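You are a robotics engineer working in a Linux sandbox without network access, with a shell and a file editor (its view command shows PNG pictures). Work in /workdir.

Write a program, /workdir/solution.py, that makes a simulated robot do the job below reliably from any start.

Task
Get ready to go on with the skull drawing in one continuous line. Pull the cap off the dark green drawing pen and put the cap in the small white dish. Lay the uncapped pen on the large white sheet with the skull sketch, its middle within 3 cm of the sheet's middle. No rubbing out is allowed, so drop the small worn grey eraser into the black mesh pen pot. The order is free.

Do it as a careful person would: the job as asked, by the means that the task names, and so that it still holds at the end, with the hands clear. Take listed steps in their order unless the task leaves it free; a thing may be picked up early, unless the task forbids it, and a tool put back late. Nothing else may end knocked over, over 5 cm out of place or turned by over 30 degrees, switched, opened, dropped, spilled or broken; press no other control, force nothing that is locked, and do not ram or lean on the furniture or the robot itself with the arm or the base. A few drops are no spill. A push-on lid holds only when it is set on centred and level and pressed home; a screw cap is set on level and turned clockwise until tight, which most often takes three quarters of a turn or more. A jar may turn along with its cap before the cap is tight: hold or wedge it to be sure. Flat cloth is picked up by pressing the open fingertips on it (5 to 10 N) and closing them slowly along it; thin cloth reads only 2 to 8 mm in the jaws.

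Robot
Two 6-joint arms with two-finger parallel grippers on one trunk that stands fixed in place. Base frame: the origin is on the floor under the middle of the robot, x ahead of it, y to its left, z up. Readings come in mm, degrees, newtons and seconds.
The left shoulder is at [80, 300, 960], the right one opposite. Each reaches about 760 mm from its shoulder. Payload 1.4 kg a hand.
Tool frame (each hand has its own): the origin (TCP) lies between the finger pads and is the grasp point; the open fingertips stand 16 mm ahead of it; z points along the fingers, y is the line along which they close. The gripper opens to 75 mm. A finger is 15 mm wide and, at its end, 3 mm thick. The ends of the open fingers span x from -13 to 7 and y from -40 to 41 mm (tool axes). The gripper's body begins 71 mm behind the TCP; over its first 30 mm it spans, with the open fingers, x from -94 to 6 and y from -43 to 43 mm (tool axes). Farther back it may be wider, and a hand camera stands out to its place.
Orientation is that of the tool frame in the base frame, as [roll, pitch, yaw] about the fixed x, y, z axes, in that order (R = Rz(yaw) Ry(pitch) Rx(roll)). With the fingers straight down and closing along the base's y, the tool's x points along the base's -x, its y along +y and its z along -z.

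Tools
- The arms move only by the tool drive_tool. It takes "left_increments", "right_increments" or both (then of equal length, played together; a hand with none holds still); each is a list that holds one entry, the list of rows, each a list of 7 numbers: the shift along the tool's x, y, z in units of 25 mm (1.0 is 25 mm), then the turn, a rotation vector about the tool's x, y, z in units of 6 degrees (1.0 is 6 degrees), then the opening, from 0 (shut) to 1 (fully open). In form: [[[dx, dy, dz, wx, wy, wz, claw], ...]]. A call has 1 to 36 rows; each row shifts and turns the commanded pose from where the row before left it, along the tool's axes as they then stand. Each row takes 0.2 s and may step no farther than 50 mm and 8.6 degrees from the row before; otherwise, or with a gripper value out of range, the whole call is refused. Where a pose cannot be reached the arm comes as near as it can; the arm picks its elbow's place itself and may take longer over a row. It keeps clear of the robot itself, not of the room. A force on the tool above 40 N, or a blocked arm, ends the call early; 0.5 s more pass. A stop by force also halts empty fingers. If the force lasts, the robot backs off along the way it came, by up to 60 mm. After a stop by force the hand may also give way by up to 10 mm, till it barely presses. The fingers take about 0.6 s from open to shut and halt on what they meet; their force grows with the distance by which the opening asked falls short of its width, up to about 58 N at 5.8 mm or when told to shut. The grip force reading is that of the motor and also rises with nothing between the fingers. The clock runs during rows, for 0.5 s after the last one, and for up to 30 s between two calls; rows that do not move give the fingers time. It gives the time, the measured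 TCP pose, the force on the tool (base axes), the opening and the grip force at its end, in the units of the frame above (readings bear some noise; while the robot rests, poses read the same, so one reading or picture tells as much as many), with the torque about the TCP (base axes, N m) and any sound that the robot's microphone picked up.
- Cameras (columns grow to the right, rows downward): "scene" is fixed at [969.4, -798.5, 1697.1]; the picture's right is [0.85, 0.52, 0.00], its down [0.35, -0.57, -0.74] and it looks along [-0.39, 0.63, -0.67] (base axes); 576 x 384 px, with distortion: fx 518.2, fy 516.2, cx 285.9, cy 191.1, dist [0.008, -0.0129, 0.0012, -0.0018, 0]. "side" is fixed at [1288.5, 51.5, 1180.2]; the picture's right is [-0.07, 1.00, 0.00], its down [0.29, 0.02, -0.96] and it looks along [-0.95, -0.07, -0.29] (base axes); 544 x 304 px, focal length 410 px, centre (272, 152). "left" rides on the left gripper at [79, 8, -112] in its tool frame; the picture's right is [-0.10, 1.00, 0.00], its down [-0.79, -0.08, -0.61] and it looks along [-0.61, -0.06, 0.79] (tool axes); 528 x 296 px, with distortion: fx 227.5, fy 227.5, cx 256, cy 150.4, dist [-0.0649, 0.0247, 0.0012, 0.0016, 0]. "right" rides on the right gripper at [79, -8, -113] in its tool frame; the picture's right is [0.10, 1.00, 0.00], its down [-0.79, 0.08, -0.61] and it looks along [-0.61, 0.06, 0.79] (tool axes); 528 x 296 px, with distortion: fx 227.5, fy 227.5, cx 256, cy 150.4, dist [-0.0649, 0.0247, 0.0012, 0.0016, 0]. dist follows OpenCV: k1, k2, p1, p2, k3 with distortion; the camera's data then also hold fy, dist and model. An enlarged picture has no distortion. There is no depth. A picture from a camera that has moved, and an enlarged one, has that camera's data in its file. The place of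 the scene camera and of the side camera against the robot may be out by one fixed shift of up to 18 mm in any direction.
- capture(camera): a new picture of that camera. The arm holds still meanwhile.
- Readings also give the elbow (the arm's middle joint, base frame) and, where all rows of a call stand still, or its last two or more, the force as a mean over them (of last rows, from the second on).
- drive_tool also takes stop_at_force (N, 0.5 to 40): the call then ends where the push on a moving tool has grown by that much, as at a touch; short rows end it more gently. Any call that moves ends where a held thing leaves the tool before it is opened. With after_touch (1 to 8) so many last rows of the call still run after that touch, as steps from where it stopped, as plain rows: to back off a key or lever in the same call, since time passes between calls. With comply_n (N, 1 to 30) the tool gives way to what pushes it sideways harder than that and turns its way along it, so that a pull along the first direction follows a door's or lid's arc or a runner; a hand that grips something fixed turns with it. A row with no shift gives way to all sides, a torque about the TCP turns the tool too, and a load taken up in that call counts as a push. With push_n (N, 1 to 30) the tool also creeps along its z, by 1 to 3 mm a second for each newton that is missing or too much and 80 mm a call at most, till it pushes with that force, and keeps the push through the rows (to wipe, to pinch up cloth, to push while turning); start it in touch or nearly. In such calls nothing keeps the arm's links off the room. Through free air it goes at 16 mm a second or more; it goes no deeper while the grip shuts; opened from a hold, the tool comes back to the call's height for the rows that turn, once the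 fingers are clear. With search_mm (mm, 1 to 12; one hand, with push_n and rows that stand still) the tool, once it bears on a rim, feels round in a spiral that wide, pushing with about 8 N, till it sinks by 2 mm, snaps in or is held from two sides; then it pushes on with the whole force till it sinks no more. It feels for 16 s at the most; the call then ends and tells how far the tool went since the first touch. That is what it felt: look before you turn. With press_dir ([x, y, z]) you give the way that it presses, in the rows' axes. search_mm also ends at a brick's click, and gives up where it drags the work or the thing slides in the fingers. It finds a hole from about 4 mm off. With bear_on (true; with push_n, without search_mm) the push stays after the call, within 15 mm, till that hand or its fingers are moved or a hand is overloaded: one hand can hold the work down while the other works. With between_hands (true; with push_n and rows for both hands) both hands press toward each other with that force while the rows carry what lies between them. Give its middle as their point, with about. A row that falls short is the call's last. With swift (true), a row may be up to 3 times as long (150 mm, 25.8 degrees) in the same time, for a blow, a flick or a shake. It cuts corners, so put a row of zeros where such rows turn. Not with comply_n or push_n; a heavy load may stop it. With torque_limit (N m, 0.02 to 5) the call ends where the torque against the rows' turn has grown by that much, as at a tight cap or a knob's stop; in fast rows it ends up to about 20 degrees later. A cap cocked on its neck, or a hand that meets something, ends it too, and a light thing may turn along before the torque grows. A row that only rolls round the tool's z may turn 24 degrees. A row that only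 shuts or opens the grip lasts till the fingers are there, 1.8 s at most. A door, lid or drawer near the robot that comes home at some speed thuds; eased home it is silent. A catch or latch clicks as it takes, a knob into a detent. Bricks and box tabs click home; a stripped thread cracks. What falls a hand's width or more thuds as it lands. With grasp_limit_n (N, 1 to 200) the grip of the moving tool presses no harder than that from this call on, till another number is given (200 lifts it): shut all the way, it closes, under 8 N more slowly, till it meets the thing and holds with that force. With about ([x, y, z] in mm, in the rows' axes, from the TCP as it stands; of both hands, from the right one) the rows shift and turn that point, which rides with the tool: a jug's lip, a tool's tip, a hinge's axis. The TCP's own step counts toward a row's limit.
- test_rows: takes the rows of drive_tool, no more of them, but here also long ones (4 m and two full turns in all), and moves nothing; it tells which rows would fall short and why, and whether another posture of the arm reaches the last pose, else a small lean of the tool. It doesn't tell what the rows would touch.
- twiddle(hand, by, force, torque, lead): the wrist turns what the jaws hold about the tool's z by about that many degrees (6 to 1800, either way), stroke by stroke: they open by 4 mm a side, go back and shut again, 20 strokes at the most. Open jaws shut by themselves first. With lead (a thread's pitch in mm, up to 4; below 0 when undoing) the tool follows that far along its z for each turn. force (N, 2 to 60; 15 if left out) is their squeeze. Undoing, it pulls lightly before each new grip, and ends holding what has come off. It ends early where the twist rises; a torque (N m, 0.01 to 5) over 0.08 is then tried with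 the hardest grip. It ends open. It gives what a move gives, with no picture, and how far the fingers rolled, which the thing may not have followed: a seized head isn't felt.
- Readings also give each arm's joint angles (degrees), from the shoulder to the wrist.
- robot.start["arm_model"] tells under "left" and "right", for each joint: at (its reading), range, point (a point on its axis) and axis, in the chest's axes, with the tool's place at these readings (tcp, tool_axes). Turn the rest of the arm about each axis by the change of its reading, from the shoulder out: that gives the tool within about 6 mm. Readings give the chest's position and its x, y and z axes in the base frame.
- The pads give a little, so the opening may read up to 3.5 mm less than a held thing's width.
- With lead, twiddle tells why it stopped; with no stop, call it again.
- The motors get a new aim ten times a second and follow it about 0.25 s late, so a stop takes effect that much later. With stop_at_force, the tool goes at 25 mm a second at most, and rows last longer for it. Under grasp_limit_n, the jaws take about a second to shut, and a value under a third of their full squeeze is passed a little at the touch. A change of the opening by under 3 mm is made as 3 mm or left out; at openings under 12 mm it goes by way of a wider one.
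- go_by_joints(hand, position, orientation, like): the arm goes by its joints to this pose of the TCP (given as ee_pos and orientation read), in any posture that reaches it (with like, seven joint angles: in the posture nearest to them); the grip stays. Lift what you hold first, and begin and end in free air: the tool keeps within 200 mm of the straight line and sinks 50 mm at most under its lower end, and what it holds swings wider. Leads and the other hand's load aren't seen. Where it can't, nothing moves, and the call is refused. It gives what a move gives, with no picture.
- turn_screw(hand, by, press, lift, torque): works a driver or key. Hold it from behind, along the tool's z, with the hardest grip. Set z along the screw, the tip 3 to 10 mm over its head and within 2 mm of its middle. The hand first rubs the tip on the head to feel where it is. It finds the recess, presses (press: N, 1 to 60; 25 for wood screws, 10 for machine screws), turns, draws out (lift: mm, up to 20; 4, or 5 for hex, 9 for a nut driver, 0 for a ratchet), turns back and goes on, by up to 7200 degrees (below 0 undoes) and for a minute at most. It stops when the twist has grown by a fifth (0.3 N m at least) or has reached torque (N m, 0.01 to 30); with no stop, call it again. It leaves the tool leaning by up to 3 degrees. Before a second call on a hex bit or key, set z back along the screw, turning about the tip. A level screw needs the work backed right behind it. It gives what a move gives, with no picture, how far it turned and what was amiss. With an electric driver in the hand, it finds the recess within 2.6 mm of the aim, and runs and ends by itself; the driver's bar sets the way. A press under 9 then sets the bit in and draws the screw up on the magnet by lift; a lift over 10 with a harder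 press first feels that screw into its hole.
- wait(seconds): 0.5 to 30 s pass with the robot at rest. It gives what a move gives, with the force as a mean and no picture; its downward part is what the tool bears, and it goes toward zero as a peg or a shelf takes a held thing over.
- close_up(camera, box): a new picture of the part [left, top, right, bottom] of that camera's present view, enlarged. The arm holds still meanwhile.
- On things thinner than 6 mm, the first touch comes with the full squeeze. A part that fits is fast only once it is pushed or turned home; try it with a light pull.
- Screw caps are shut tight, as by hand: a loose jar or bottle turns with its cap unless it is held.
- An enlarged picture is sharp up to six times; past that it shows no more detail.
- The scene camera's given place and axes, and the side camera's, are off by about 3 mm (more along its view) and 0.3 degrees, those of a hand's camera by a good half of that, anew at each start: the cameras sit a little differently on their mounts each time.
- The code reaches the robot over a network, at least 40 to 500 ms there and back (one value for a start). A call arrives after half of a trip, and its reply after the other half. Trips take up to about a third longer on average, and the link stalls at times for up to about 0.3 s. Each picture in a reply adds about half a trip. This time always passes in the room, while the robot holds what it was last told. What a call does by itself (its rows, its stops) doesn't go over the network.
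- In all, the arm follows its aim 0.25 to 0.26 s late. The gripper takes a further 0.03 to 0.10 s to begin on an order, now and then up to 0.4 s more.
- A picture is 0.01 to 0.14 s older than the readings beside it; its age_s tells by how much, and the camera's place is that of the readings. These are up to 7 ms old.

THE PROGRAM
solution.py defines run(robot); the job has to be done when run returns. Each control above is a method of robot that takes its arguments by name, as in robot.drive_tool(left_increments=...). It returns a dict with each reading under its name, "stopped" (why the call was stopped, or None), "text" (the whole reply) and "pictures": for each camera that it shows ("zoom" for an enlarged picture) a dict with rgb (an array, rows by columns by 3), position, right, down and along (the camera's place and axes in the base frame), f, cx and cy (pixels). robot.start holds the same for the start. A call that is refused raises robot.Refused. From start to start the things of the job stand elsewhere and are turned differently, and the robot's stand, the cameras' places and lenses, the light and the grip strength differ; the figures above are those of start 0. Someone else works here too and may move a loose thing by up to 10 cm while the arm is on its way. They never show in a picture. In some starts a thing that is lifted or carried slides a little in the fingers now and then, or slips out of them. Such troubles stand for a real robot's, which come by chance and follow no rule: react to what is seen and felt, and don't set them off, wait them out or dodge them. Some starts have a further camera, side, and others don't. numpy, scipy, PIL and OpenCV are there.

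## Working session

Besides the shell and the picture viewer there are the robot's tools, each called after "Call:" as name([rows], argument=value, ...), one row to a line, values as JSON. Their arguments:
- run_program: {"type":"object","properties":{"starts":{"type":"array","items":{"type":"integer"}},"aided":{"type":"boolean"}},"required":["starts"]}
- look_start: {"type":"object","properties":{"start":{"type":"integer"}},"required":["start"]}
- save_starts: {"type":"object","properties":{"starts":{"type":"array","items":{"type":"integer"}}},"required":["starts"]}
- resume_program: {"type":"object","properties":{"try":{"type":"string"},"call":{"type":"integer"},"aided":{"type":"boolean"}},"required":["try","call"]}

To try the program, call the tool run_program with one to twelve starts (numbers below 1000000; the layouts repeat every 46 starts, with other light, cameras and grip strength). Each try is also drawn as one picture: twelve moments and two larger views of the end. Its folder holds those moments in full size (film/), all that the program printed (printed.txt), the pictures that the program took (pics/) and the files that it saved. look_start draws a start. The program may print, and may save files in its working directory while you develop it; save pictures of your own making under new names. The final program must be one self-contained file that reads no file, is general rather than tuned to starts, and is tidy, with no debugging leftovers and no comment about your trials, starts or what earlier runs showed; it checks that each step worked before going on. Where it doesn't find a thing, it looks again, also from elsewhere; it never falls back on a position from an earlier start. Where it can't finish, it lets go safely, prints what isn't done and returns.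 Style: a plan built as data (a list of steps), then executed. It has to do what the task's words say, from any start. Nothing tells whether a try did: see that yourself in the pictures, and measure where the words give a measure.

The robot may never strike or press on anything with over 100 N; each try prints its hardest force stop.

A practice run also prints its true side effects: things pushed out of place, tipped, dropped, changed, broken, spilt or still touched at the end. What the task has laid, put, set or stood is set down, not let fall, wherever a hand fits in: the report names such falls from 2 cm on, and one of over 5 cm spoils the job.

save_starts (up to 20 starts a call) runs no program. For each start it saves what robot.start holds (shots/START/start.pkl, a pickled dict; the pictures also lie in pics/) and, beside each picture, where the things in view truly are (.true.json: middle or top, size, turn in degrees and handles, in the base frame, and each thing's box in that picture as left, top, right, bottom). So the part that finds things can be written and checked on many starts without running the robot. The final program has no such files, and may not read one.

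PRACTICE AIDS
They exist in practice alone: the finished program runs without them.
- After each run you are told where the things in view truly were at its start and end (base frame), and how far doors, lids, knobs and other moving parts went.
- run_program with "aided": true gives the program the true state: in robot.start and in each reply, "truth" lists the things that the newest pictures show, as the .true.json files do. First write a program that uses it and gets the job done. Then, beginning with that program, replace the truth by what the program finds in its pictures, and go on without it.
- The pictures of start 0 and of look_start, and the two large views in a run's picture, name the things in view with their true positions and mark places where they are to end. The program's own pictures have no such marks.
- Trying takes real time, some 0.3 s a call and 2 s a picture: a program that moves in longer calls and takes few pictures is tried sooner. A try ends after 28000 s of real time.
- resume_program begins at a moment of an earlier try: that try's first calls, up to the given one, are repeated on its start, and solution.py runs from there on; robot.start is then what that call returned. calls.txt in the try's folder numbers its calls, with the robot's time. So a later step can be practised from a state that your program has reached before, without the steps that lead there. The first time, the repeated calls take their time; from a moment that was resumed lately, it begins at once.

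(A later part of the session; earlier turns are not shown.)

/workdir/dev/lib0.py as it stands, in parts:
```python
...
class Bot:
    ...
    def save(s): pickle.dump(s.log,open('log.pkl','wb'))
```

Call:
run_program(starts=[32,33,34,35,36,37,38,39,40,41,42,43])

```text
start 32: the program ran to its end; ended at 137 s after 122 calls; force stops 0; side effects: none; picture: runs/043_start32/film.png
truly, at the start (base frame, mm): drawing pen middle [447.0, 48.0, 756.0], turned 133.0 degrees; mixing dish middle [331.0, 157.0, 765.0], turned 94.0 degrees; drawing sheet middle [674.0, 245.0, 750.0], its own corners [[425.0, 285.0, 750.0], [714.0, -7.0, 758.0], [925.0, 204.0, 754.0], [628.0, 501.0, 754.0]], 100% lying open; worn eraser middle [469.0, -163.0, 754.0], turned -19.0 degrees; pen pot middle [676.0, -113.0, 799.0], turned 37.0 degrees; brown wrapping paper middle [333.0, 550.0, 752.0], its own corners [[169.0, 543.0, 750.0], [365.0, 424.0, 752.0], [510.0, 551.0, 753.0], [252.0, 724.0, 756.0]], 100% lying open; blank sheet middle [477.0, 563.0, 750.0], its own corners [[297.0, 535.0, 750.0], [443.0, 384.0, 753.0], [656.0, 591.0, 757.0], [510.0, 741.0, 750.0]], 100% lying open; buff packing paper middle [354.0, 578.0, 752.0], its own corners [[152.0, 611.0, 756.0], [377.0, 392.0, 760.0], [545.0, 550.0, 761.0], [321.0, 780.0, 756.0]], 100% lying open; pen cap middle [402.0, 9.0, 756.0], turned 133.0 degrees; white pastel pencil middle [675.0, 582.0, 754.0], turned -52.0 degrees
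truly, at the end (base frame, mm): drawing pen middle [675.0, 230.0, 756.0], turned -104.0 degrees; mixing dish middle [331.0, 158.0, 765.0], turned 94.0 degrees; drawing sheet middle [679.0, 250.0, 750.0], its own corners [[430.0, 291.0, 750.0], [718.0, -1.0, 758.0], [930.0, 209.0, 754.0], [633.0, 506.0, 754.0]], 100% lying open; worn eraser middle [676.0, -101.0, 758.0], turned -46.0 degrees; pen pot middle [676.0, -113.0, 799.0], turned 37.0 degrees; brown wrapping paper middle [333.0, 550.0, 752.0], its own corners [[169.0, 543.0, 750.0], [365.0, 424.0, 752.0], [510.0, 551.0, 753.0], [252.0, 724.0, 756.0]], 100% lying open; buff packing paper middle [354.0, 578.0, 752.0], its own corners [[152.0, 611.0, 756.0], [377.0, 392.0, 760.0], [545.0, 550.0, 761.0], [321.0, 780.0, 756.0]], 100% lying open; blank sheet middle [477.0, 563.0, 750.0], its own corners [[297.0, 535.0, 750.0], [443.0, 384.0, 753.0], [656.0, 591.0, 757.0], [510.0, 741.0, 750.0]], 100% lying open; pen cap middle [336.0, 161.0, 763.0], turned 179.0 degrees; white pastel pencil middle [675.0, 582.0, 754.0], turned -52.0 degrees
The job is done.

start 33: the program ran to its end; ended at 164 s after 122 calls; force stops 0; side effects: none; picture: runs/043_start33/film.png
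truly, at the start (base frame, mm): drawing pen middle [411.0, 12.0, 756.0], turned 133.0 degrees; mixing dish middle [277.0, 85.0, 765.0], turned 172.0 degrees; drawing sheet middle [639.0, 209.0, 750.0], its own corners [[390.0, 250.0, 750.0], [679.0, -42.0, 758.0], [890.0, 169.0, 754.0], [593.0, 465.0, 754.0]], 100% lying open; worn eraser middle [533.0, -159.0, 754.0], turned 143.0 degrees; pen pot middle [549.0, -13.0, 799.0], turned 154.0 degrees; blank sheet middle [441.0, 527.0, 750.0], its own corners [[262.0, 500.0, 750.0], [407.0, 349.0, 753.0], [620.0, 555.0, 757.0], [475.0, 706.0, 750.0]], 100% lying open; brown wrapping paper middle [297.0, 514.0, 752.0], its own corners [[133.0, 507.0, 750.0], [330.0, 389.0, 752.0], [475.0, 516.0, 753.0], [217.0, 689.0, 756.0]], 100% lying open; buff packing paper middle [318.0, 542.0, 752.0], its own corners [[117.0, 575.0, 756.0], [341.0, 357.0, 760.0], [509.0, 515.0, 761.0], [286.0, 745.0, 756.0]], 100% lying open; pen cap middle [367.0, -27.0, 756.0], turned 133.0 degrees; white pastel pencil middle [640.0, 547.0, 754.0], turned -52.0 degrees; model skull middle [782.0, 496.0, 826.0], turned -5.0 degrees
truly, at the end (base frame, mm): drawing pen middle [640.0, 201.0, 756.0], turned -131.0 degrees; mixing dish middle [278.0, 88.0, 765.0], turned 171.0 degrees; drawing sheet middle [634.0, 206.0, 750.0], its own corners [[385.0, 244.0, 750.0], [676.0, -45.0, 758.0], [885.0, 167.0, 754.0], [586.0, 461.0, 754.0]], 100% lying open; worn eraser middle [571.0, -11.0, 762.0], turned -49.0 degrees; pen pot middle [549.0, -13.0, 799.0], turned 154.0 degrees; brown wrapping paper middle [297.0, 514.0, 752.0], its own corners [[133.0, 507.0, 750.0], [330.0, 389.0, 752.0], [475.0, 516.0, 753.0], [217.0, 689.0, 756.0]], 100%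 lying open; buff packing paper middle [318.0, 542.0, 752.0], its own corners [[117.0, 575.0, 756.0], [341.0, 357.0, 760.0], [509.0, 515.0, 761.0], [286.0, 745.0, 756.0]], 100% lying open; blank sheet middle [441.0, 527.0, 750.0], its own corners [[262.0, 500.0, 750.0], [407.0, 349.0, 753.0], [620.0, 555.0, 757.0], [475.0, 706.0, 750.0]], 100% lying open; white pastel pencil middle [640.0, 547.0, 754.0], turned -52.0 degrees; pen cap middle [281.0, 89.0, 763.0], turned 177.0 degrees; turntable plate middle [594.0, 764.0, 788.0], turned to -0.0 degrees (shut 0.0, open 360.0); model turntable middle [594.0, 764.0, 765.0], turned -45.0 degrees
truly, parts that move: turntable plate turns from 0 (shut) to 360 (open) degrees: -0 at the start, -0 to -0 on the way, -0 at the end
The job is done.

start 34: the program ran to its end; ended at 168 s after 132 calls; force stops 0; side effects: none; picture: runs/043_start34/film.png
truly, at the start (base frame, mm): drawing pen middle [411.0, 12.0, 756.0], turned 133.0 degrees; mixing dish middle [320.0, 174.0, 765.0], turned 94.0 degrees; drawing sheet middle [639.0, 209.0, 750.0], its own corners [[390.0, 250.0, 750.0], [679.0, -42.0, 758.0], [890.0, 169.0, 754.0], [593.0, 465.0, 754.0]], 100% lying open; worn eraser middle [536.0, -190.0, 754.0], turned 112.0 degrees; pen pot middle [553.0, -72.0, 799.0], turned -168.0 degrees; blank sheet middle [441.0, 527.0, 750.0], its own corners [[262.0, 500.0, 750.0], [407.0, 349.0, 753.0], [620.0, 555.0, 757.0], [475.0, 706.0, 750.0]], 100% lying open; brown wrapping paper middle [297.0, 514.0, 752.0], its own corners [[133.0, 507.0, 750.0], [330.0, 389.0, 752.0], [475.0, 516.0, 753.0], [217.0, 689.0, 756.0]], 100% lying open; buff packing paper middle [318.0, 542.0, 752.0], its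 own corners [[117.0, 575.0, 756.0], [341.0, 357.0, 760.0], [509.0, 515.0, 761.0], [286.0, 745.0, 756.0]], 100% lying open; pen cap middle [367.0, -27.0, 756.0], turned 133.0 degrees; white pastel pencil middle [640.0, 547.0, 754.0], turned -52.0 degrees; model skull middle [782.0, 496.0, 826.0], turned -5.0 degrees
truly, at the end (base frame, mm): drawing pen middle [638.0, 206.0, 756.0], turned 41.0 degrees; mixing dish middle [320.0, 174.0, 765.0], turned 94.0 degrees; drawing sheet middle [638.0, 211.0, 750.0], its own corners [[388.0, 249.0, 750.0], [679.0, -40.0, 758.0], [889.0, 172.0, 754.0], [590.0, 466.0, 754.0]], 100% lying open; worn eraser middle [564.0, -73.0, 758.0], turned 119.0 degrees; pen pot middle [553.0, -72.0, 799.0], turned -168.0 degrees; brown wrapping paper middle [297.0, 514.0, 752.0], its own corners [[133.0, 507.0, 750.0], [330.0, 389.0, 752.0], [475.0, 516.0, 753.0], [217.0, 689.0, 756.0]], 100% lying open; buff packing paper middle [318.0, 542.0, 752.0], its own corners [[117.0, 575.0, 756.0], [341.0, 357.0, 760.0], [509.0, 515.0, 761.0], [286.0, 745.0, 756.0]], 100% lying open; blank sheet middle [441.0, 527.0, 750.0], its own corners [[262.0, 500.0, 750.0], [407.0, 349.0, 753.0], [620.0, 555.0, 757.0], [475.0, 706.0, 750.0]], 100% lying open; pen cap middle [323.0, 175.0, 763.0], turned -1.0 degrees; white pastel pencil middle [640.0, 547.0, 754.0], turned -52.0 degrees; turntable plate middle [594.0, 764.0, 788.0], turned to -0.0 degrees (shut 0.0, open 360.0); model turntable middle [594.0, 764.0, 765.0], turned -45.0 degrees
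truly, parts that move: turntable plate turns from 0 (shut) to 360 (open) degrees: -0 at the start, -0 to -0 on the way, -0 at the end
The job is done.

start 35: the program ran to its end; ended at 128 s after 114 calls; force stops 0; side effects: none; picture: runs/043_start35/film.png
truly, at the start (base frame, mm): drawing pen middle [376.0, 48.0, 756.0], turned 133.0 degrees; mixing dish middle [238.0, 103.0, 765.0], turned -138.0 degrees; drawing sheet middle [603.0, 245.0, 750.0], its own corners [[354.0, 285.0, 750.0], [643.0, -7.0, 758.0], [854.0, 204.0, 754.0], [557.0, 501.0, 754.0]], 100% lying open; worn eraser middle [437.0, -89.0, 754.0], turned 138.0 degrees; pen pot middle [694.0, -168.0, 799.0], turned -29.0 degrees; blank sheet middle [406.0, 563.0, 750.0], its own corners [[226.0, 535.0, 750.0], [372.0, 384.0, 753.0], [585.0, 591.0, 757.0], [440.0, 741.0, 750.0]], 100% lying open; brown wrapping paper middle [262.0, 550.0, 752.0], its own corners [[98.0, 543.0, 750.0], [294.0, 424.0, 752.0], [439.0, 551.0, 753.0], [181.0, 724.0, 756.0]], 100% lying open; pen cap middle [332.0, 9.0, 756.0], turned 133.0 degrees; buff packing paper middle [283.0, 578.0, 752.0], its own corners [[81.0, 611.0, 756.0], [306.0, 392.0, 760.0], [474.0, 550.0, 761.0], [251.0, 780.0, 756.0]], 100% lying open; white pastel pencil middle [605.0, 582.0, 754.0], turned -52.0 degrees; ink bottle cap middle [809.0, 341.0, 803.0], turned -25.0 degrees; ink bottle middle [809.0, 341.0, 778.0], turned -25.0 degrees; model skull middle [747.0, 531.0, 826.0], turned -5.0 degrees
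truly, at the end (base frame, mm): drawing pen middle [598.0, 251.0, 756.0], turned -150.0 degrees; mixing dish middle [238.0, 103.0, 765.0], turned -138.0 degrees; drawing sheet middle [603.0, 245.0, 750.0], its own corners [[354.0, 284.0, 750.0], [645.0, -6.0, 758.0], [855.0, 206.0, 754.0], [556.0, 501.0, 754.0]], 100% lying open; worn eraser middle [710.0, -168.0, 764.0], turned 76.0 degrees; pen pot middle [694.0, -168.0, 799.0], turned -29.0 degrees; brown wrapping paper middle [262.0, 550.0, 752.0], its own corners [[98.0, 543.0, 750.0], [294.0, 424.0, 752.0], [439.0, 551.0, 753.0], [181.0, 724.0, 756.0]], 100% lying open; buff packing paper middle [283.0, 578.0, 752.0], its own corners [[81.0, 611.0, 756.0], [306.0, 392.0, 760.0], [474.0, 550.0, 761.0], [251.0, 780.0, 756.0]], 100% lying open; blank sheet middle [406.0, 563.0, 750.0], its own corners [[226.0, 535.0, 750.0], [372.0, 384.0, 753.0], [585.0, 591.0, 757.0], [440.0, 741.0, 750.0]], 100% lying open; white pastel pencil middle [605.0, 582.0, 754.0], turned -52.0 degrees; pen cap middle [242.0, 107.0, 763.0], turned -170.0 degrees; turntable plate middle [559.0, 799.0, 788.0], turned to -0.0 degrees (shut 0.0, open 360.0); model turntable middle [559.0, 799.0, 765.0], turned -45.0 degrees
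truly, parts that move: turntable plate turns from 0 (shut) to 360 (open) degrees: -0 at the start, -0 to -0 on the way, -0 at the end
The job is done.

start 36: the program ran to its end; ended at 86 s after 80 calls; force stops 0; side effects: none; picture: runs/043_start36/film.png
truly, at the start (base frame, mm): drawing pen middle [411.0, 12.0, 756.0], turned 133.0 degrees; mixing dish middle [362.0, 31.0, 765.0], turned -135.0 degrees; drawing sheet middle [639.0, 209.0, 750.0], its own corners [[390.0, 250.0, 750.0], [679.0, -42.0, 758.0], [890.0, 169.0, 754.0], [593.0, 465.0, 754.0]], 100% lying open; worn eraser middle [537.0, -47.0, 754.0], turned 10.0 degrees; pen pot middle [625.0, -238.0, 799.0], turned -30.0 degrees; blank sheet middle [441.0, 527.0, 750.0], its own corners [[262.0, 500.0, 750.0], [407.0, 349.0, 753.0], [620.0, 555.0, 757.0], [475.0, 706.0, 750.0]], 100% lying open; brown wrapping paper middle [297.0, 514.0, 752.0], its own corners [[133.0, 507.0, 750.0], [330.0, 389.0, 752.0], [475.0, 516.0, 753.0], [217.0, 689.0, 756.0]], 100% lying open; buff packing paper middle [318.0, 542.0, 752.0], its own corners [[117.0, 575.0, 756.0], [341.0, 357.0, 760.0], [509.0, 515.0, 761.0], [286.0, 745.0, 756.0]], 100% lying open; pen cap middle [367.0, -27.0, 756.0], turned 133.0 degrees; white pastel pencil middle [640.0, 547.0, 754.0], turned -52.0 degrees; model skull middle [782.0, 496.0, 826.0], turned -5.0 degrees
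truly, at the end (base frame, mm): drawing pen middle [411.0, 12.0, 756.0], turned 133.0 degrees; mixing dish middle [362.0, 31.0, 765.0], turned -135.0 degrees; drawing sheet middle [639.0, 209.0, 750.0], its own corners [[390.0, 250.0, 750.0], [679.0, -42.0, 758.0], [890.0, 169.0, 754.0], [593.0, 465.0, 754.0]], 100% lying open; worn eraser middle [629.0, -234.0, 758.0], turned -17.0 degrees; pen pot middle [625.0, -238.0, 799.0], turned -30.0 degrees; brown wrapping paper middle [297.0, 514.0, 752.0], its own corners [[133.0, 507.0, 750.0], [330.0, 389.0, 752.0], [475.0, 516.0, 753.0], [217.0, 689.0, 756.0]], 100% lying open; buff packing paper middle [318.0, 542.0, 752.0], its own corners [[117.0, 575.0, 756.0], [341.0, 357.0, 760.0], [509.0, 515.0, 761.0], [286.0, 745.0, 756.0]], 100% lying open; blank sheet middle [441.0, 527.0, 750.0], its own corners [[262.0, 500.0, 750.0], [407.0, 349.0, 753.0], [620.0, 555.0, 757.0], [475.0, 706.0, 750.0]], 100% lying open; white pastel pencil middle [640.0, 547.0, 754.0], turned -52.0 degrees; turntable plate middle [594.0, 764.0, 788.0], turned to -0.0 degrees (shut 0.0, open 360.0)
truly, parts that move: turntable plate turns from 0 (shut) to 360 (open) degrees: -0 at the start, -0 to -0 on the way, -0 at the end
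Not done: pull the cap off the pen (it does not look done).
Not done: lay the pen on the middle of the sheet (an earlier step is not done).
Not done: put the cap in the dish (an earlier step is not done).

start 37: the program ran to its end; ended at 137 s after 121 calls; force stops 0; side effects: none; picture: runs/043_start37/film.png
truly, at the start (base frame, mm): drawing pen middle [447.0, -23.0, 756.0], turned 133.0 degrees; mixing dish middle [413.0, 95.0, 765.0], turned -52.0 degrees; drawing sheet middle [674.0, 174.0, 750.0], its own corners [[425.0, 215.0, 750.0], [714.0, -77.0, 758.0], [925.0, 133.0, 754.0], [628.0, 430.0, 754.0]], 100% lying open; worn eraser middle [532.0, -123.0, 754.0], turned -154.0 degrees; pen pot middle [631.0, -156.0, 799.0], turned -13.0 degrees; brown wrapping paper middle [333.0, 479.0, 752.0], its own corners [[169.0, 472.0, 750.0], [365.0, 353.0, 752.0], [510.0, 480.0, 753.0], [252.0, 654.0, 756.0]], 100% lying open; blank sheet middle [477.0, 492.0, 750.0], its own corners [[297.0, 464.0, 750.0], [443.0, 313.0, 753.0], [656.0, 520.0, 757.0], [510.0, 671.0, 750.0]], 100% lying open; buff packing paper middle [354.0, 507.0, 752.0], its own corners [[152.0, 540.0, 756.0], [377.0, 322.0, 760.0], [545.0, 480.0, 761.0], [321.0, 709.0, 756.0]], 100% lying open; pen cap middle [402.0, -62.0, 756.0], turned 133.0 degrees; white pastel pencil middle [675.0, 512.0, 754.0], turned -52.0 degrees
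truly, at the end (base frame, mm): drawing pen middle [670.0, 175.0, 756.0], turned -118.0 degrees; mixing dish middle [413.0, 95.0, 765.0], turned -52.0 degrees; drawing sheet middle [671.0, 177.0, 750.0], its own corners [[422.0, 217.0, 750.0], [713.0, -74.0, 758.0], [923.0, 138.0, 754.0], [624.0, 433.0, 754.0]], 100% lying open; worn eraser middle [608.0, -161.0, 758.0], turned 19.0 degrees; pen pot middle [631.0, -156.0, 799.0], turned -13.0 degrees; brown wrapping paper middle [333.0, 479.0, 752.0], its own corners [[169.0, 472.0, 750.0], [365.0, 353.0, 752.0], [510.0, 480.0, 753.0], [252.0, 654.0, 756.0]], 100% lying open; buff packing paper middle [354.0, 507.0, 752.0], its own corners [[152.0, 540.0, 756.0], [377.0, 322.0, 760.0], [545.0, 480.0, 761.0], [321.0, 709.0, 756.0]], 100% lying open; blank sheet middle [477.0, 492.0, 750.0], its own corners [[297.0, 464.0, 750.0], [443.0, 313.0, 753.0], [656.0, 520.0, 757.0], [510.0, 671.0, 750.0]], 100% lying open; white pastel pencil middle [675.0, 512.0, 754.0], turned -52.0 degrees; turntable plate middle [629.0, 728.0, 788.0], turned to -0.0 degrees (shut 0.0, open 360.0); pen cap middle [416.0, 94.0, 763.0], turned 169.0 degrees; model turntable middle [629.0, 728.0, 765.0], turned -45.0 degrees
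truly, parts that move: turntable plate turns from 0 (shut) to 360 (open) degrees: -0 at the start, -0 to -0 on the way, -0 at the end
The job is done.

start 38: the program ran to its end; ended at 169 s after 116 calls; force stops 0; side effects: none; picture: runs/043_start38/film.png
truly, at the start (base frame, mm): drawing pen middle [447.0, 48.0, 756.0], turned 133.0 degrees; mixing dish middle [250.0, 248.0, 765.0], turned -18.0 degrees; drawing sheet middle [674.0, 245.0, 750.0], its own corners [[425.0, 285.0, 750.0], [714.0, -7.0, 758.0], [925.0, 204.0, 754.0], [628.0, 501.0, 754.0]], 100% lying open; worn eraser middle [563.0, -41.0, 754.0], turned 5.0 degrees; pen pot middle [691.0, -145.0, 799.0], turned 179.0 degrees; brown wrapping paper middle [333.0, 550.0, 752.0], its own corners [[169.0, 543.0, 750.0], [365.0, 424.0, 752.0], [510.0, 551.0, 753.0], [252.0, 724.0, 756.0]], 100% lying open; blank sheet middle [477.0, 563.0, 750.0], its own corners [[297.0, 535.0, 750.0], [443.0, 384.0, 753.0], [656.0, 591.0, 757.0], [510.0, 741.0, 750.0]], 100% lying open; buff packing paper middle [354.0, 578.0, 752.0], its own corners [[152.0, 611.0, 756.0], [377.0, 392.0, 760.0], [545.0, 550.0, 761.0], [321.0, 780.0, 756.0]], 100% lying open; pen cap middle [402.0, 9.0, 756.0], turned 133.0 degrees; white pastel pencil middle [675.0, 582.0, 754.0], turned -52.0 degrees
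truly, at the end (base frame, mm): drawing pen middle [667.0, 247.0, 756.0], turned -110.0 degrees; mixing dish middle [250.0, 249.0, 765.0], turned -19.0 degrees; drawing sheet middle [674.0, 246.0, 750.0], its own corners [[425.0, 286.0, 750.0], [715.0, -6.0, 758.0], [925.0, 205.0, 754.0], [628.0, 502.0, 754.0]], 100% lying open; worn eraser middle [702.0, -143.0, 758.0], turned 107.0 degrees; pen pot middle [691.0, -145.0, 799.0], turned 180.0 degrees; brown wrapping paper middle [333.0, 550.0, 752.0], its own corners [[169.0, 543.0, 750.0], [365.0, 424.0, 752.0], [510.0, 551.0, 753.0], [252.0, 724.0, 756.0]], 100% lying open; buff packing paper middle [354.0, 578.0, 752.0], its own corners [[152.0, 611.0, 756.0], [377.0, 392.0, 760.0], [545.0, 550.0, 761.0], [321.0, 780.0, 756.0]], 100% lying open; blank sheet middle [477.0, 563.0, 750.0], its own corners [[297.0, 535.0, 750.0], [443.0, 384.0, 753.0], [656.0, 591.0, 757.0], [510.0, 741.0, 750.0]], 100% lying open; pen cap middle [253.0, 249.0, 763.0], turned -170.0 degrees; white pastel pencil middle [675.0, 582.0, 754.0], turned -52.0 degrees
The job is done.

start 39: the program ran to its end; ended at 159 s after 120 calls; force stops 0; side effects: none; picture: runs/043_start39/film.png
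truly, at the start (base frame, mm): drawing pen middle [447.0, -23.0, 756.0], turned 133.0 degrees; mixing dish middle [404.0, 52.0, 765.0], turned 172.0 degrees; drawing sheet middle [674.0, 174.0, 750.0], its own corners [[425.0, 215.0, 750.0], [714.0, -77.0, 758.0], [925.0, 133.0, 754.0], [628.0, 430.0, 754.0]], 100% lying open; worn eraser middle [442.0, -132.0, 754.0], turned 134.0 degrees; pen pot middle [685.0, -269.0, 799.0], turned 128.0 degrees; brown wrapping paper middle [333.0, 479.0, 752.0], its own corners [[169.0, 472.0, 750.0], [365.0, 353.0, 752.0], [510.0, 480.0, 753.0], [252.0, 654.0, 756.0]], 100% lying open; blank sheet middle [477.0, 492.0, 750.0], its own corners [[297.0, 464.0, 750.0], [443.0, 313.0, 753.0], [656.0, 520.0, 757.0], [510.0, 671.0, 750.0]], 100% lying open; buff packing paper middle [354.0, 507.0, 752.0], its own corners [[152.0, 540.0, 756.0], [377.0, 322.0, 760.0], [545.0, 480.0, 761.0], [321.0, 709.0, 756.0]], 100% lying open; pen cap middle [402.0, -62.0, 756.0], turned 133.0 degrees; white pastel pencil middle [675.0, 512.0, 754.0], turned -52.0 degrees
truly, at the end (base frame, mm): drawing pen middle [671.0, 170.0, 756.0], turned -99.0 degrees; mixing dish middle [406.0, 51.0, 765.0], turned 177.0 degrees; drawing sheet middle [674.0, 174.0, 750.0], its own corners [[425.0, 215.0, 750.0], [713.0, -78.0, 758.0], [925.0, 132.0, 754.0], [629.0, 430.0, 754.0]], 100% lying open; worn eraser middle [703.0, -268.0, 764.0], turned 63.0 degrees; pen pot middle [685.0, -269.0, 799.0], turned 128.0 degrees; brown wrapping paper middle [333.0, 479.0, 752.0], its own corners [[169.0, 472.0, 750.0], [365.0, 353.0, 752.0], [510.0, 480.0, 753.0], [252.0, 654.0, 756.0]], 100% lying open; buff packing paper middle [354.0, 507.0, 752.0],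 its own corners [[152.0, 540.0, 756.0], [377.0, 322.0, 760.0], [545.0, 480.0, 761.0], [321.0, 709.0, 756.0]], 100% lying open; blank sheet middle [477.0, 492.0, 750.0], its own corners [[297.0, 464.0, 750.0], [443.0, 313.0, 753.0], [656.0, 520.0, 757.0], [510.0, 671.0, 750.0]], 100% lying open; white pastel pencil middle [675.0, 512.0, 754.0], turned -52.0 degrees; turntable plate middle [629.0, 728.0, 788.0], turned to -0.0 degrees (shut 0.0, open 360.0)
truly, parts that move: turntable plate turns from 0 (shut) to 360 (open) degrees: -0 at the start, -0 to -0 on the way, -0 at the end
The job is done.

start 40: the program ran to its end; ended at 159 s after 116 calls; force stops 0; side effects: none; picture: runs/043_start40/film.png
truly, at the start (base frame, mm): drawing pen middle [411.0, 83.0, 756.0], turned 133.0 degrees; mixing dish middle [243.0, 183.0, 765.0], turned -119.0 degrees; drawing sheet middle [639.0, 280.0, 750.0], its own corners [[390.0, 321.0, 750.0], [679.0, 29.0, 758.0], [890.0, 239.0, 754.0], [593.0, 536.0, 754.0]], 100% lying open; worn eraser middle [531.0, 38.0, 754.0], turned 88.0 degrees; pen pot middle [656.0, -150.0, 799.0], turned -145.0 degrees; pen cap middle [367.0, 44.0, 756.0], turned 133.0 degrees; blank sheet middle [441.0, 598.0, 750.0], its own corners [[262.0, 570.0, 750.0], [407.0, 419.0, 753.0], [620.0, 626.0, 757.0], [475.0, 777.0, 750.0]], 100% lying open; brown wrapping paper middle [297.0, 585.0, 752.0], its own corners [[133.0, 578.0, 750.0], [330.0, 459.0, 752.0], [475.0, 586.0, 753.0], [217.0, 760.0, 756.0]], 100% lying open; buff packing paper middle [318.0, 613.0, 752.0], its own corners [[117.0, 646.0, 756.0], [341.0, 428.0, 760.0], [509.0, 586.0, 761.0], [286.0, 815.0, 756.0]], 100% lying open; white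 pastel pencil middle [640.0, 618.0, 754.0], turned -52.0 degrees
truly, at the end (base frame, mm): drawing pen middle [636.0, 278.0, 756.0], turned -132.0 degrees; mixing dish middle [285.0, 238.0, 765.0], turned -125.0 degrees; drawing sheet middle [633.0, 275.0, 750.0], its own corners [[383.0, 312.0, 750.0], [676.0, 24.0, 758.0], [885.0, 238.0, 754.0], [583.0, 530.0, 754.0]], 100% lying open; worn eraser middle [668.0, -174.0, 763.0], turned -140.0 degrees; pen pot middle [656.0, -149.0, 799.0], turned -145.0 degrees; brown wrapping paper middle [297.0, 585.0, 752.0], its own corners [[133.0, 578.0, 750.0], [330.0, 459.0, 752.0], [475.0, 586.0, 753.0], [217.0, 760.0, 756.0]], 100% lying open; buff packing paper middle [318.0, 613.0, 752.0], its own corners [[117.0, 646.0, 756.0], [341.0, 428.0, 760.0], [509.0, 586.0, 761.0], [286.0, 815.0, 756.0]], 100% lying open; blank sheet middle [441.0, 598.0, 750.0], its own corners [[262.0, 570.0, 750.0], [407.0, 419.0, 753.0], [620.0, 626.0, 757.0], [475.0, 777.0, 750.0]], 100% lying open; pen cap middle [288.0, 241.0, 765.0], turned 95.0 degrees; white pastel pencil middle [640.0, 618.0, 754.0], turned -52.0 degrees
The job is done.

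start 41: the program ran to its end; ended at 146 s after 122 calls; force stops 0; side effects: none; picture: runs/043_start41/film.png
truly, at the start (base frame, mm): drawing pen middle [411.0, 12.0, 756.0], turned 133.0 degrees; mixing dish middle [349.0, 125.0, 765.0], turned 137.0 degrees; drawing sheet middle [639.0, 209.0, 750.0], its own corners [[390.0, 250.0, 750.0], [679.0, -42.0, 758.0], [890.0, 169.0, 754.0], [593.0, 465.0, 754.0]], 100% lying open; worn eraser middle [542.0, -220.0, 754.0], turned -58.0 degrees; pen pot middle [663.0, -230.0, 799.0], turned 51.0 degrees; blank sheet middle [441.0, 527.0, 750.0], its own corners [[262.0, 500.0, 750.0], [407.0, 349.0, 753.0], [620.0, 555.0, 757.0], [475.0, 706.0, 750.0]], 100% lying open; brown wrapping paper middle [297.0, 514.0, 752.0], its own corners [[133.0, 507.0, 750.0], [330.0, 389.0, 752.0], [475.0, 516.0, 753.0], [217.0, 689.0, 756.0]], 100% lying open; buff packing paper middle [318.0, 542.0, 752.0], its own corners [[117.0, 575.0, 756.0], [341.0, 357.0, 760.0], [509.0, 515.0, 761.0], [286.0, 745.0, 756.0]], 100% lying open; pen cap middle [367.0, -27.0, 756.0], turned 133.0 degrees; white pastel pencil middle [640.0, 547.0, 754.0], turned -52.0 degrees; model skull middle [782.0, 496.0, 826.0], turned -5.0 degrees
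truly, at the end (base frame, mm): drawing pen middle [640.0, 204.0, 756.0], turned -130.0 degrees; mixing dish middle [349.0, 125.0, 765.0], turned 137.0 degrees; drawing sheet middle [631.0, 205.0, 750.0], its own corners [[382.0, 243.0, 750.0], [674.0, -46.0, 758.0], [883.0, 167.0, 754.0], [583.0, 461.0, 754.0]], 100% lying open; worn eraser middle [682.0, -220.0, 765.0], turned 111.0 degrees; pen pot middle [663.0, -230.0, 799.0], turned 51.0 degrees; brown wrapping paper middle [297.0, 514.0, 752.0], its own corners [[133.0, 507.0, 750.0], [330.0, 389.0, 752.0], [475.0, 516.0, 753.0], [217.0, 689.0, 756.0]], 100% lying open; buff packing paper middle [318.0, 542.0, 752.0], its own corners [[117.0, 575.0, 756.0], [341.0, 357.0, 760.0], [509.0, 515.0, 761.0], [286.0, 745.0, 756.0]], 100% lying open; blank sheet middle [441.0, 527.0, 750.0], its own corners [[262.0, 500.0, 750.0], [407.0, 349.0, 753.0], [620.0, 555.0, 757.0], [475.0, 706.0, 750.0]], 100% lying open; white pastel pencil middle [640.0, 547.0, 754.0], turned -52.0 degrees; pen cap middle [352.0, 129.0, 763.0], turned 175.0 degrees; turntable plate middle [594.0, 764.0, 788.0], turned to -0.0 degrees (shut 0.0, open 360.0); model turntable middle [594.0, 764.0, 765.0], turned -45.0 degrees
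truly, parts that move: turntable plate turns from 0 (shut) to 360 (open) degrees: -0 at the start, -0 to -0 on the way, -0 at the end
The job is done.

start 42: the program ran to its end; ended at 133 s after 119 calls; force stops 0; side effects: none; picture: runs/043_start42/film.png
truly, at the start (base frame, mm): drawing pen middle [447.0, -23.0, 756.0], turned 133.0 degrees; mixing dish middle [401.0, 49.0, 765.0], turned 34.0 degrees; drawing sheet middle [674.0, 174.0, 750.0], its own corners [[425.0, 215.0, 750.0], [714.0, -77.0, 758.0], [925.0, 133.0, 754.0], [628.0, 430.0, 754.0]], 100% lying open; worn eraser middle [574.0, -146.0, 754.0], turned 134.0 degrees; pen pot middle [672.0, -183.0, 799.0], turned 88.0 degrees; brown wrapping paper middle [333.0, 479.0, 752.0], its own corners [[169.0, 472.0, 750.0], [365.0, 353.0, 752.0], [510.0, 480.0, 753.0], [252.0, 654.0, 756.0]], 100% lying open; blank sheet middle [477.0, 492.0, 750.0], its own corners [[297.0, 464.0, 750.0], [443.0, 313.0, 753.0], [656.0, 520.0, 757.0], [510.0, 671.0, 750.0]], 100% lying open; buff packing paper middle [354.0, 507.0, 752.0], its own corners [[152.0, 540.0, 756.0], [377.0, 322.0, 760.0], [545.0, 480.0, 761.0], [321.0, 709.0, 756.0]], 100% lying open; pen cap middle [402.0, -62.0, 756.0], turned 133.0 degrees; white pastel pencil middle [675.0, 512.0, 754.0], turned -52.0 degrees
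truly, at the end (base frame, mm): drawing pen middle [675.0, 162.0, 756.0], turned -100.0 degrees; mixing dish middle [401.0, 49.0, 765.0], turned 34.0 degrees; drawing sheet middle [675.0, 178.0, 750.0], its own corners [[426.0, 219.0, 750.0], [714.0, -74.0, 758.0], [926.0, 136.0, 754.0], [630.0, 434.0, 754.0]], 100% lying open; worn eraser middle [670.0, -186.0, 758.0], turned 121.0 degrees; pen pot middle [672.0, -183.0, 799.0], turned 88.0 degrees; brown wrapping paper middle [333.0, 479.0, 752.0], its own corners [[169.0, 472.0, 750.0], [365.0, 353.0, 752.0], [510.0, 480.0, 753.0], [252.0, 654.0, 756.0]], 100% lying open; buff packing paper middle [354.0, 507.0, 752.0], its own corners [[152.0, 540.0, 756.0], [377.0, 322.0, 760.0], [545.0, 480.0, 761.0], [321.0, 709.0, 756.0]], 100% lying open; blank sheet middle [477.0, 492.0, 750.0], its own corners [[297.0, 464.0, 750.0], [443.0, 313.0, 753.0], [656.0, 520.0, 757.0], [510.0, 671.0, 750.0]], 100% lying open; white pastel pencil middle [675.0, 512.0, 754.0], turned -52.0 degrees; turntable plate middle [629.0, 728.0, 788.0], turned to -0.0 degrees (shut 0.0, open 360.0)
truly, parts that move: turntable plate turns from 0 (shut) to 360 (open) degrees: -0 at the start, -0 to -0 on the way, -0 at the end
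The job is done.

start 43: the program ran to its end; ended at 123 s after 114 calls; force stops 0; side effects: none; picture: runs/043_start43/film.png
truly, at the start (base frame, mm): drawing pen middle [447.0, -23.0, 756.0], turned 133.0 degrees; mixing dish middle [281.0, 69.0, 765.0], turned -172.0 degrees; drawing sheet middle [674.0, 174.0, 750.0], its own corners [[425.0, 215.0, 750.0], [714.0, -77.0, 758.0], [925.0, 133.0, 754.0], [628.0, 430.0, 754.0]], 100% lying open; worn eraser middle [465.0, -176.0, 754.0], turned -76.0 degrees; pen pot middle [613.0, -245.0, 799.0], turned -120.0 degrees; brown wrapping paper middle [333.0, 479.0, 752.0], its own corners [[169.0, 472.0, 750.0], [365.0, 353.0, 752.0], [510.0, 480.0, 753.0], [252.0, 654.0, 756.0]], 100% lying open; blank sheet middle [477.0, 492.0, 750.0], its own corners [[297.0, 464.0, 750.0], [443.0, 313.0, 753.0], [656.0, 520.0, 757.0], [510.0, 671.0, 750.0]], 100% lying open; buff packing paper middle [354.0, 507.0, 752.0], its own corners [[152.0, 540.0, 756.0], [377.0, 322.0, 760.0], [545.0, 480.0, 761.0], [321.0, 709.0, 756.0]], 100% lying open; pen cap middle [402.0, -62.0, 756.0], turned 133.0 degrees; white pastel pencil middle [675.0, 512.0, 754.0], turned -52.0 degrees
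truly, at the end (base frame, mm): drawing pen middle [670.0, 170.0, 756.0], turned -100.0 degrees; mixing dish middle [282.0, 70.0, 765.0], turned -172.0 degrees; drawing sheet middle [676.0, 180.0, 750.0], its own corners [[428.0, 222.0, 750.0], [715.0, -72.0, 758.0], [927.0, 137.0, 754.0], [632.0, 436.0, 754.0]], 100% lying open; worn eraser middle [631.0, -250.0, 764.0], turned 15.0 degrees; pen pot middle [613.0, -245.0, 799.0], turned -120.0 degrees; brown wrapping paper middle [333.0, 479.0, 752.0], its own corners [[169.0, 472.0, 750.0], [365.0, 353.0, 752.0], [510.0, 480.0, 753.0], [252.0, 654.0, 756.0]], 100% lying open; buff packing paper middle [354.0, 507.0, 752.0], its own corners [[152.0, 540.0, 756.0], [377.0, 322.0, 760.0], [545.0, 480.0, 761.0], [321.0, 709.0, 756.0]], 100% lying open; blank sheet middle [477.0, 492.0, 750.0], its own corners [[297.0, 464.0, 750.0], [443.0, 313.0, 753.0], [656.0, 520.0, 757.0], [510.0, 671.0, 750.0]], 100% lying open; white pastel pencil middle [675.0, 512.0, 754.0], turned -52.0 degrees; pen cap middle [287.0, 71.0, 763.0], turned 179.0 degrees; turntable plate middle [629.0, 728.0, 788.0], turned to -0.0 degrees (shut 0.0, open 360.0)
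truly, parts that move: turntable plate turns from 0 (shut) to 360 (open) degrees: -0 at the start, -0 to -0 on the way, -0 at the end
The job is done.
```

View /workdir/runs/043_start36/film.png

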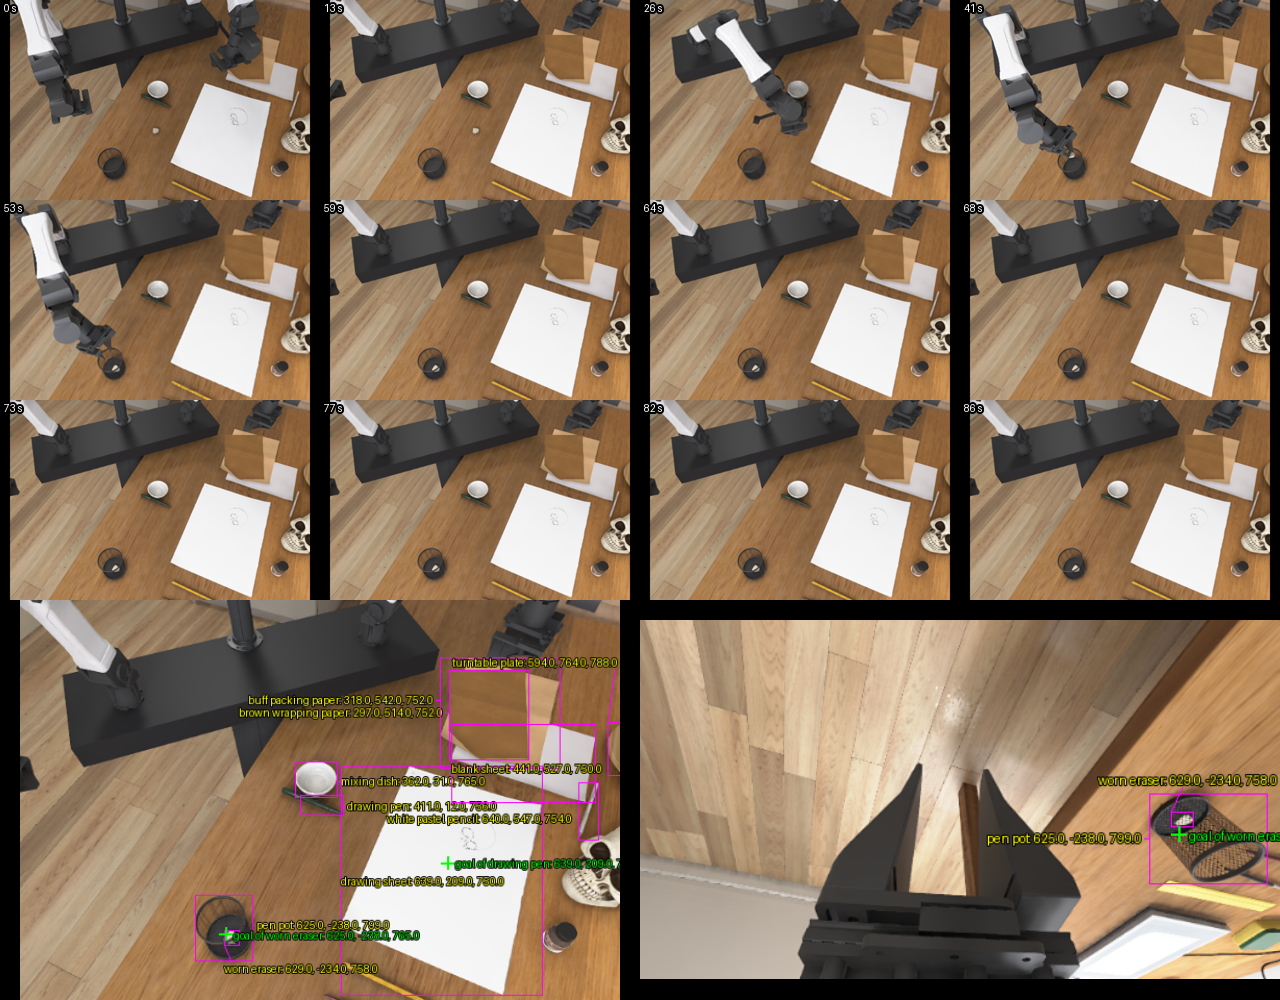

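```bash
cd /workdir && python3 - <<'E'
from PIL import Image
import glob
ims=[]
for s in (39,42,40):
    f=sorted(glob.glob(f'runs/043_start{s}/pics/*zoom.png'))
    a=Image.open(f[-1]).convert('RGB').resize((432,288))
    b=Image.open(sorted(glob.glob(f'runs/043_start{s}/film/*.png'))[-1]).convert('RGB').resize((432,288))
    ims+= [(a,b)]
W=Image.new('RGB',(432*3,288*2))
for i,(a,b) in enumerate(ims):
    W.paste(a,(432*i,0)); W.paste(b,(432*i,288))
W.save('dev_look.png')
E
ls runs/043_start36/pics | grep png | tr '\n' ' '; cat dev/look2.py | head -40
```

```text
000_left.png 000_right.png 000_scene.png 000_side.png 003_scene.png 004_zoom.png 005_zoom.png 006_zoom.png 007_zoom.png 008_zoom.png 009_zoom.png 010_zoom.png 012_zoom.png 013_scene.png 014_zoom.png 018_right.png 019_scene.png 021_right.png 024_right.png 033_right.png 034_scene.png 036_right.png 037_scene.png 041_scene.png 047_scene.png 048_zoom.png 049_scene.png 050_zoom.png 051_scene.png 052_zoom.png 053_scene.png 054_zoom.png 055_scene.png 056_zoom.png 057_scene.png 058_zoom.png 059_scene.png 060_zoom.png 061_scene.png 062_zoom.png 063_scene.png 064_zoom.png 065_scene.png 066_zoom.png 067_scene.png 068_zoom.png 069_scene.png 070_zoom.png 071_scene.png 072_zoom.png 073_scene.png 074_zoom.png 075_scene.png 076_zoom.png 077_scene.png 078_zoom.png 079_scene.png 080_zoom.png 081_scene.png 082_zoom.png 083_scene.png 084_zoom.png 085_scene.png 086_zoom.png import sys; sys.path.insert(0,'/workdir/dev')
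from flip import *
run, name, ids = sys.argv[1], sys.argv[2], [int(a) for a in sys.argv[3:]]
L = pickle.load(open(glob.glob(f'/workdir/runs/{run}*/log.pkl')[0], 'rb'))
S = pickle.load(open(sorted(glob.glob('/workdir/shots/*/start.pkl'))[0], 'rb'))
class R: start = S
desk = Desk(R); ims = []
white = view_of(L[0]).white
for i in ids:
    e = L[i]; desk.reading.update(e['read']); desk.calibration.state = e['state']; desk.spots = e['spots']
    v = view_of(e, white if e['zoom'] else None); rgb = cv2.imdecode(e['pic']['rgb'], 1)
    if e['cam'] in ('left', 'right'):
        h = desk.hands[e['cam'] == 'right']; j = h.read_joints
        v.hide([carried(part, *h.linkage.pose(j)) for part in fingers(h.width) + BODY], 2)
        v = desk.calibration.corrected(v, h, j, e['state']); v.hide(h.other.parts(), 6)
    else:
        v.position += e['state'][:3]
        for h in desk.hands: v.hide(h.parts(), 8)
    v = desk.beside_pot(name, v); s = e['spots'][name]; f = fit_outline(v, name, s)
    (first, _), (last, _), _ = SHAPES[name].wall
    back = combinations(np.linspace(max(first, -30), last, 12), (-2, 0, 2), [9]).T
    print(i, e['cam'], s, f.spot, '%.2f/%.2f' % (f.match, f.seen), 'greenness %.3f' % v.mean('greenness', placed(back, f.spot)), shows_gone(v, name, s))
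    a = (rgb * (0.5 + 0.5 * v.clear[..., None])).astype(np.uint8); b = np.dstack([np.uint8(255 * v.maps[SHAPES[name].colour])] * 3)
    for p in v.pixels(placed(SHAPES[name].points, f.spot))[0]: cv2.circle(b, tuple(np.int32(p)), 1, (255, 0, 0), -1)
    im = np.hstack([a, b]); ims.append(cv2.resize(im, (1056, int(im.shape[0] * 1056 / im.shape[1]))))
cv2.imwrite('/workdir/dev_look.png', np.vstack(ims)[..., ::-1])
```

View /workdir/dev_look.png

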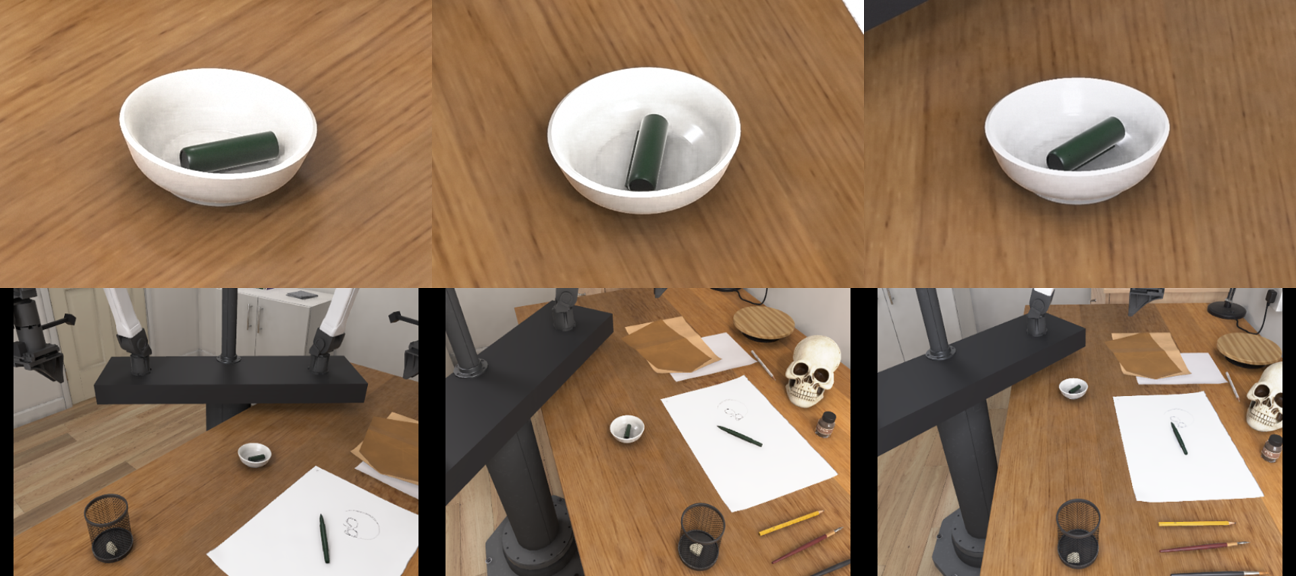

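```bash
cd /workdir && cat dev/crowd.py; cat dev/ed.py; sed -n 1,12p dev/flip.py; ls shots | tr '\n' ' '
```

```text
# ============ practice: pretend that the pot is in the way, to try shifting it
_mr = Job.make_room; CROWD = []
def make_room(self, name, grips):
    if not CROWD:
        CROWD.append(1)
        rng = np.random.default_rng(int(abs(self.desk.camera.position[0]) * 10))
        self.pot_home = self.spots['pot'].copy(); goal = self.pot_home + POT_SHIFT * direction(rng.uniform(100, 260))
        say('!! shifting by', goal - self.pot_home, level=0)
        self.shift_pot(goal)
    return _mr(self, name, grips)
Job.make_room = make_room
PLAN[2:5] = []
def sub(f,a,b):
    s=open(f).read(); assert s.count(a)==1,(f,a,s.count(a)); open(f,'w').write(s.replace(a,b))
def between(f,a,b,new):
    s=open(f).read(); i=s.index(a); j=s.index(b,i) if b else len(s); open(f,'w').write(s[:i]+new+s[j:])
A,B,C,D,E_=['/workdir/src/'+n for n in ('a_geometry.py','b_vision.py','c_arms.py','d_hands.py','e_job.py')]
H='/workdir/dev/hooks.py'
import sys, glob, pickle, numpy as np, cv2
exec(''.join(open(f).read() for f in sorted(glob.glob('/workdir/src/*.py'))))
np.set_printoptions(suppress=True, precision=2, linewidth=200)
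def view_of(e, white=None):
    p = dict(e['pic']); p['rgb'] = cv2.imdecode(p['rgb'], 1)
    return View(p, white)
def rev(s): return np.r_[s[:2] + 15.5 * direction(s[2])[:2], s[2] + 180]
if __name__ == '__main__':
  for d in sorted(glob.glob('/workdir/runs/02[4-7]*/log.pkl') + glob.glob('/workdir/runs/030*/log.pkl')):
    L = pickle.load(open(d, 'rb'))
    white = view_of(L[0]).white
    out = []
0 1 10 100 101 102 103 104 105 106 107 108 109 11 110 111 12 13 138 139 14 140 141 142 143 144 145 146 147 148 149 15 150 151 152 153 154 155 156 157 16 17 18 184 185 186 187 188 189 19 190 191 192 193 194 195 196 197 198 199 2 200 201 202 203 230 231 232 233 234 235 236 237 238 239 240 241 242 243 244 245 246 247 248 249 3 4 46 47 48 49 5 50 51 52 53 54 55 56 57 58 59 6 60 61 62 63 64 65 7 8 9 92 93 94 95 96 97 98 99 
```

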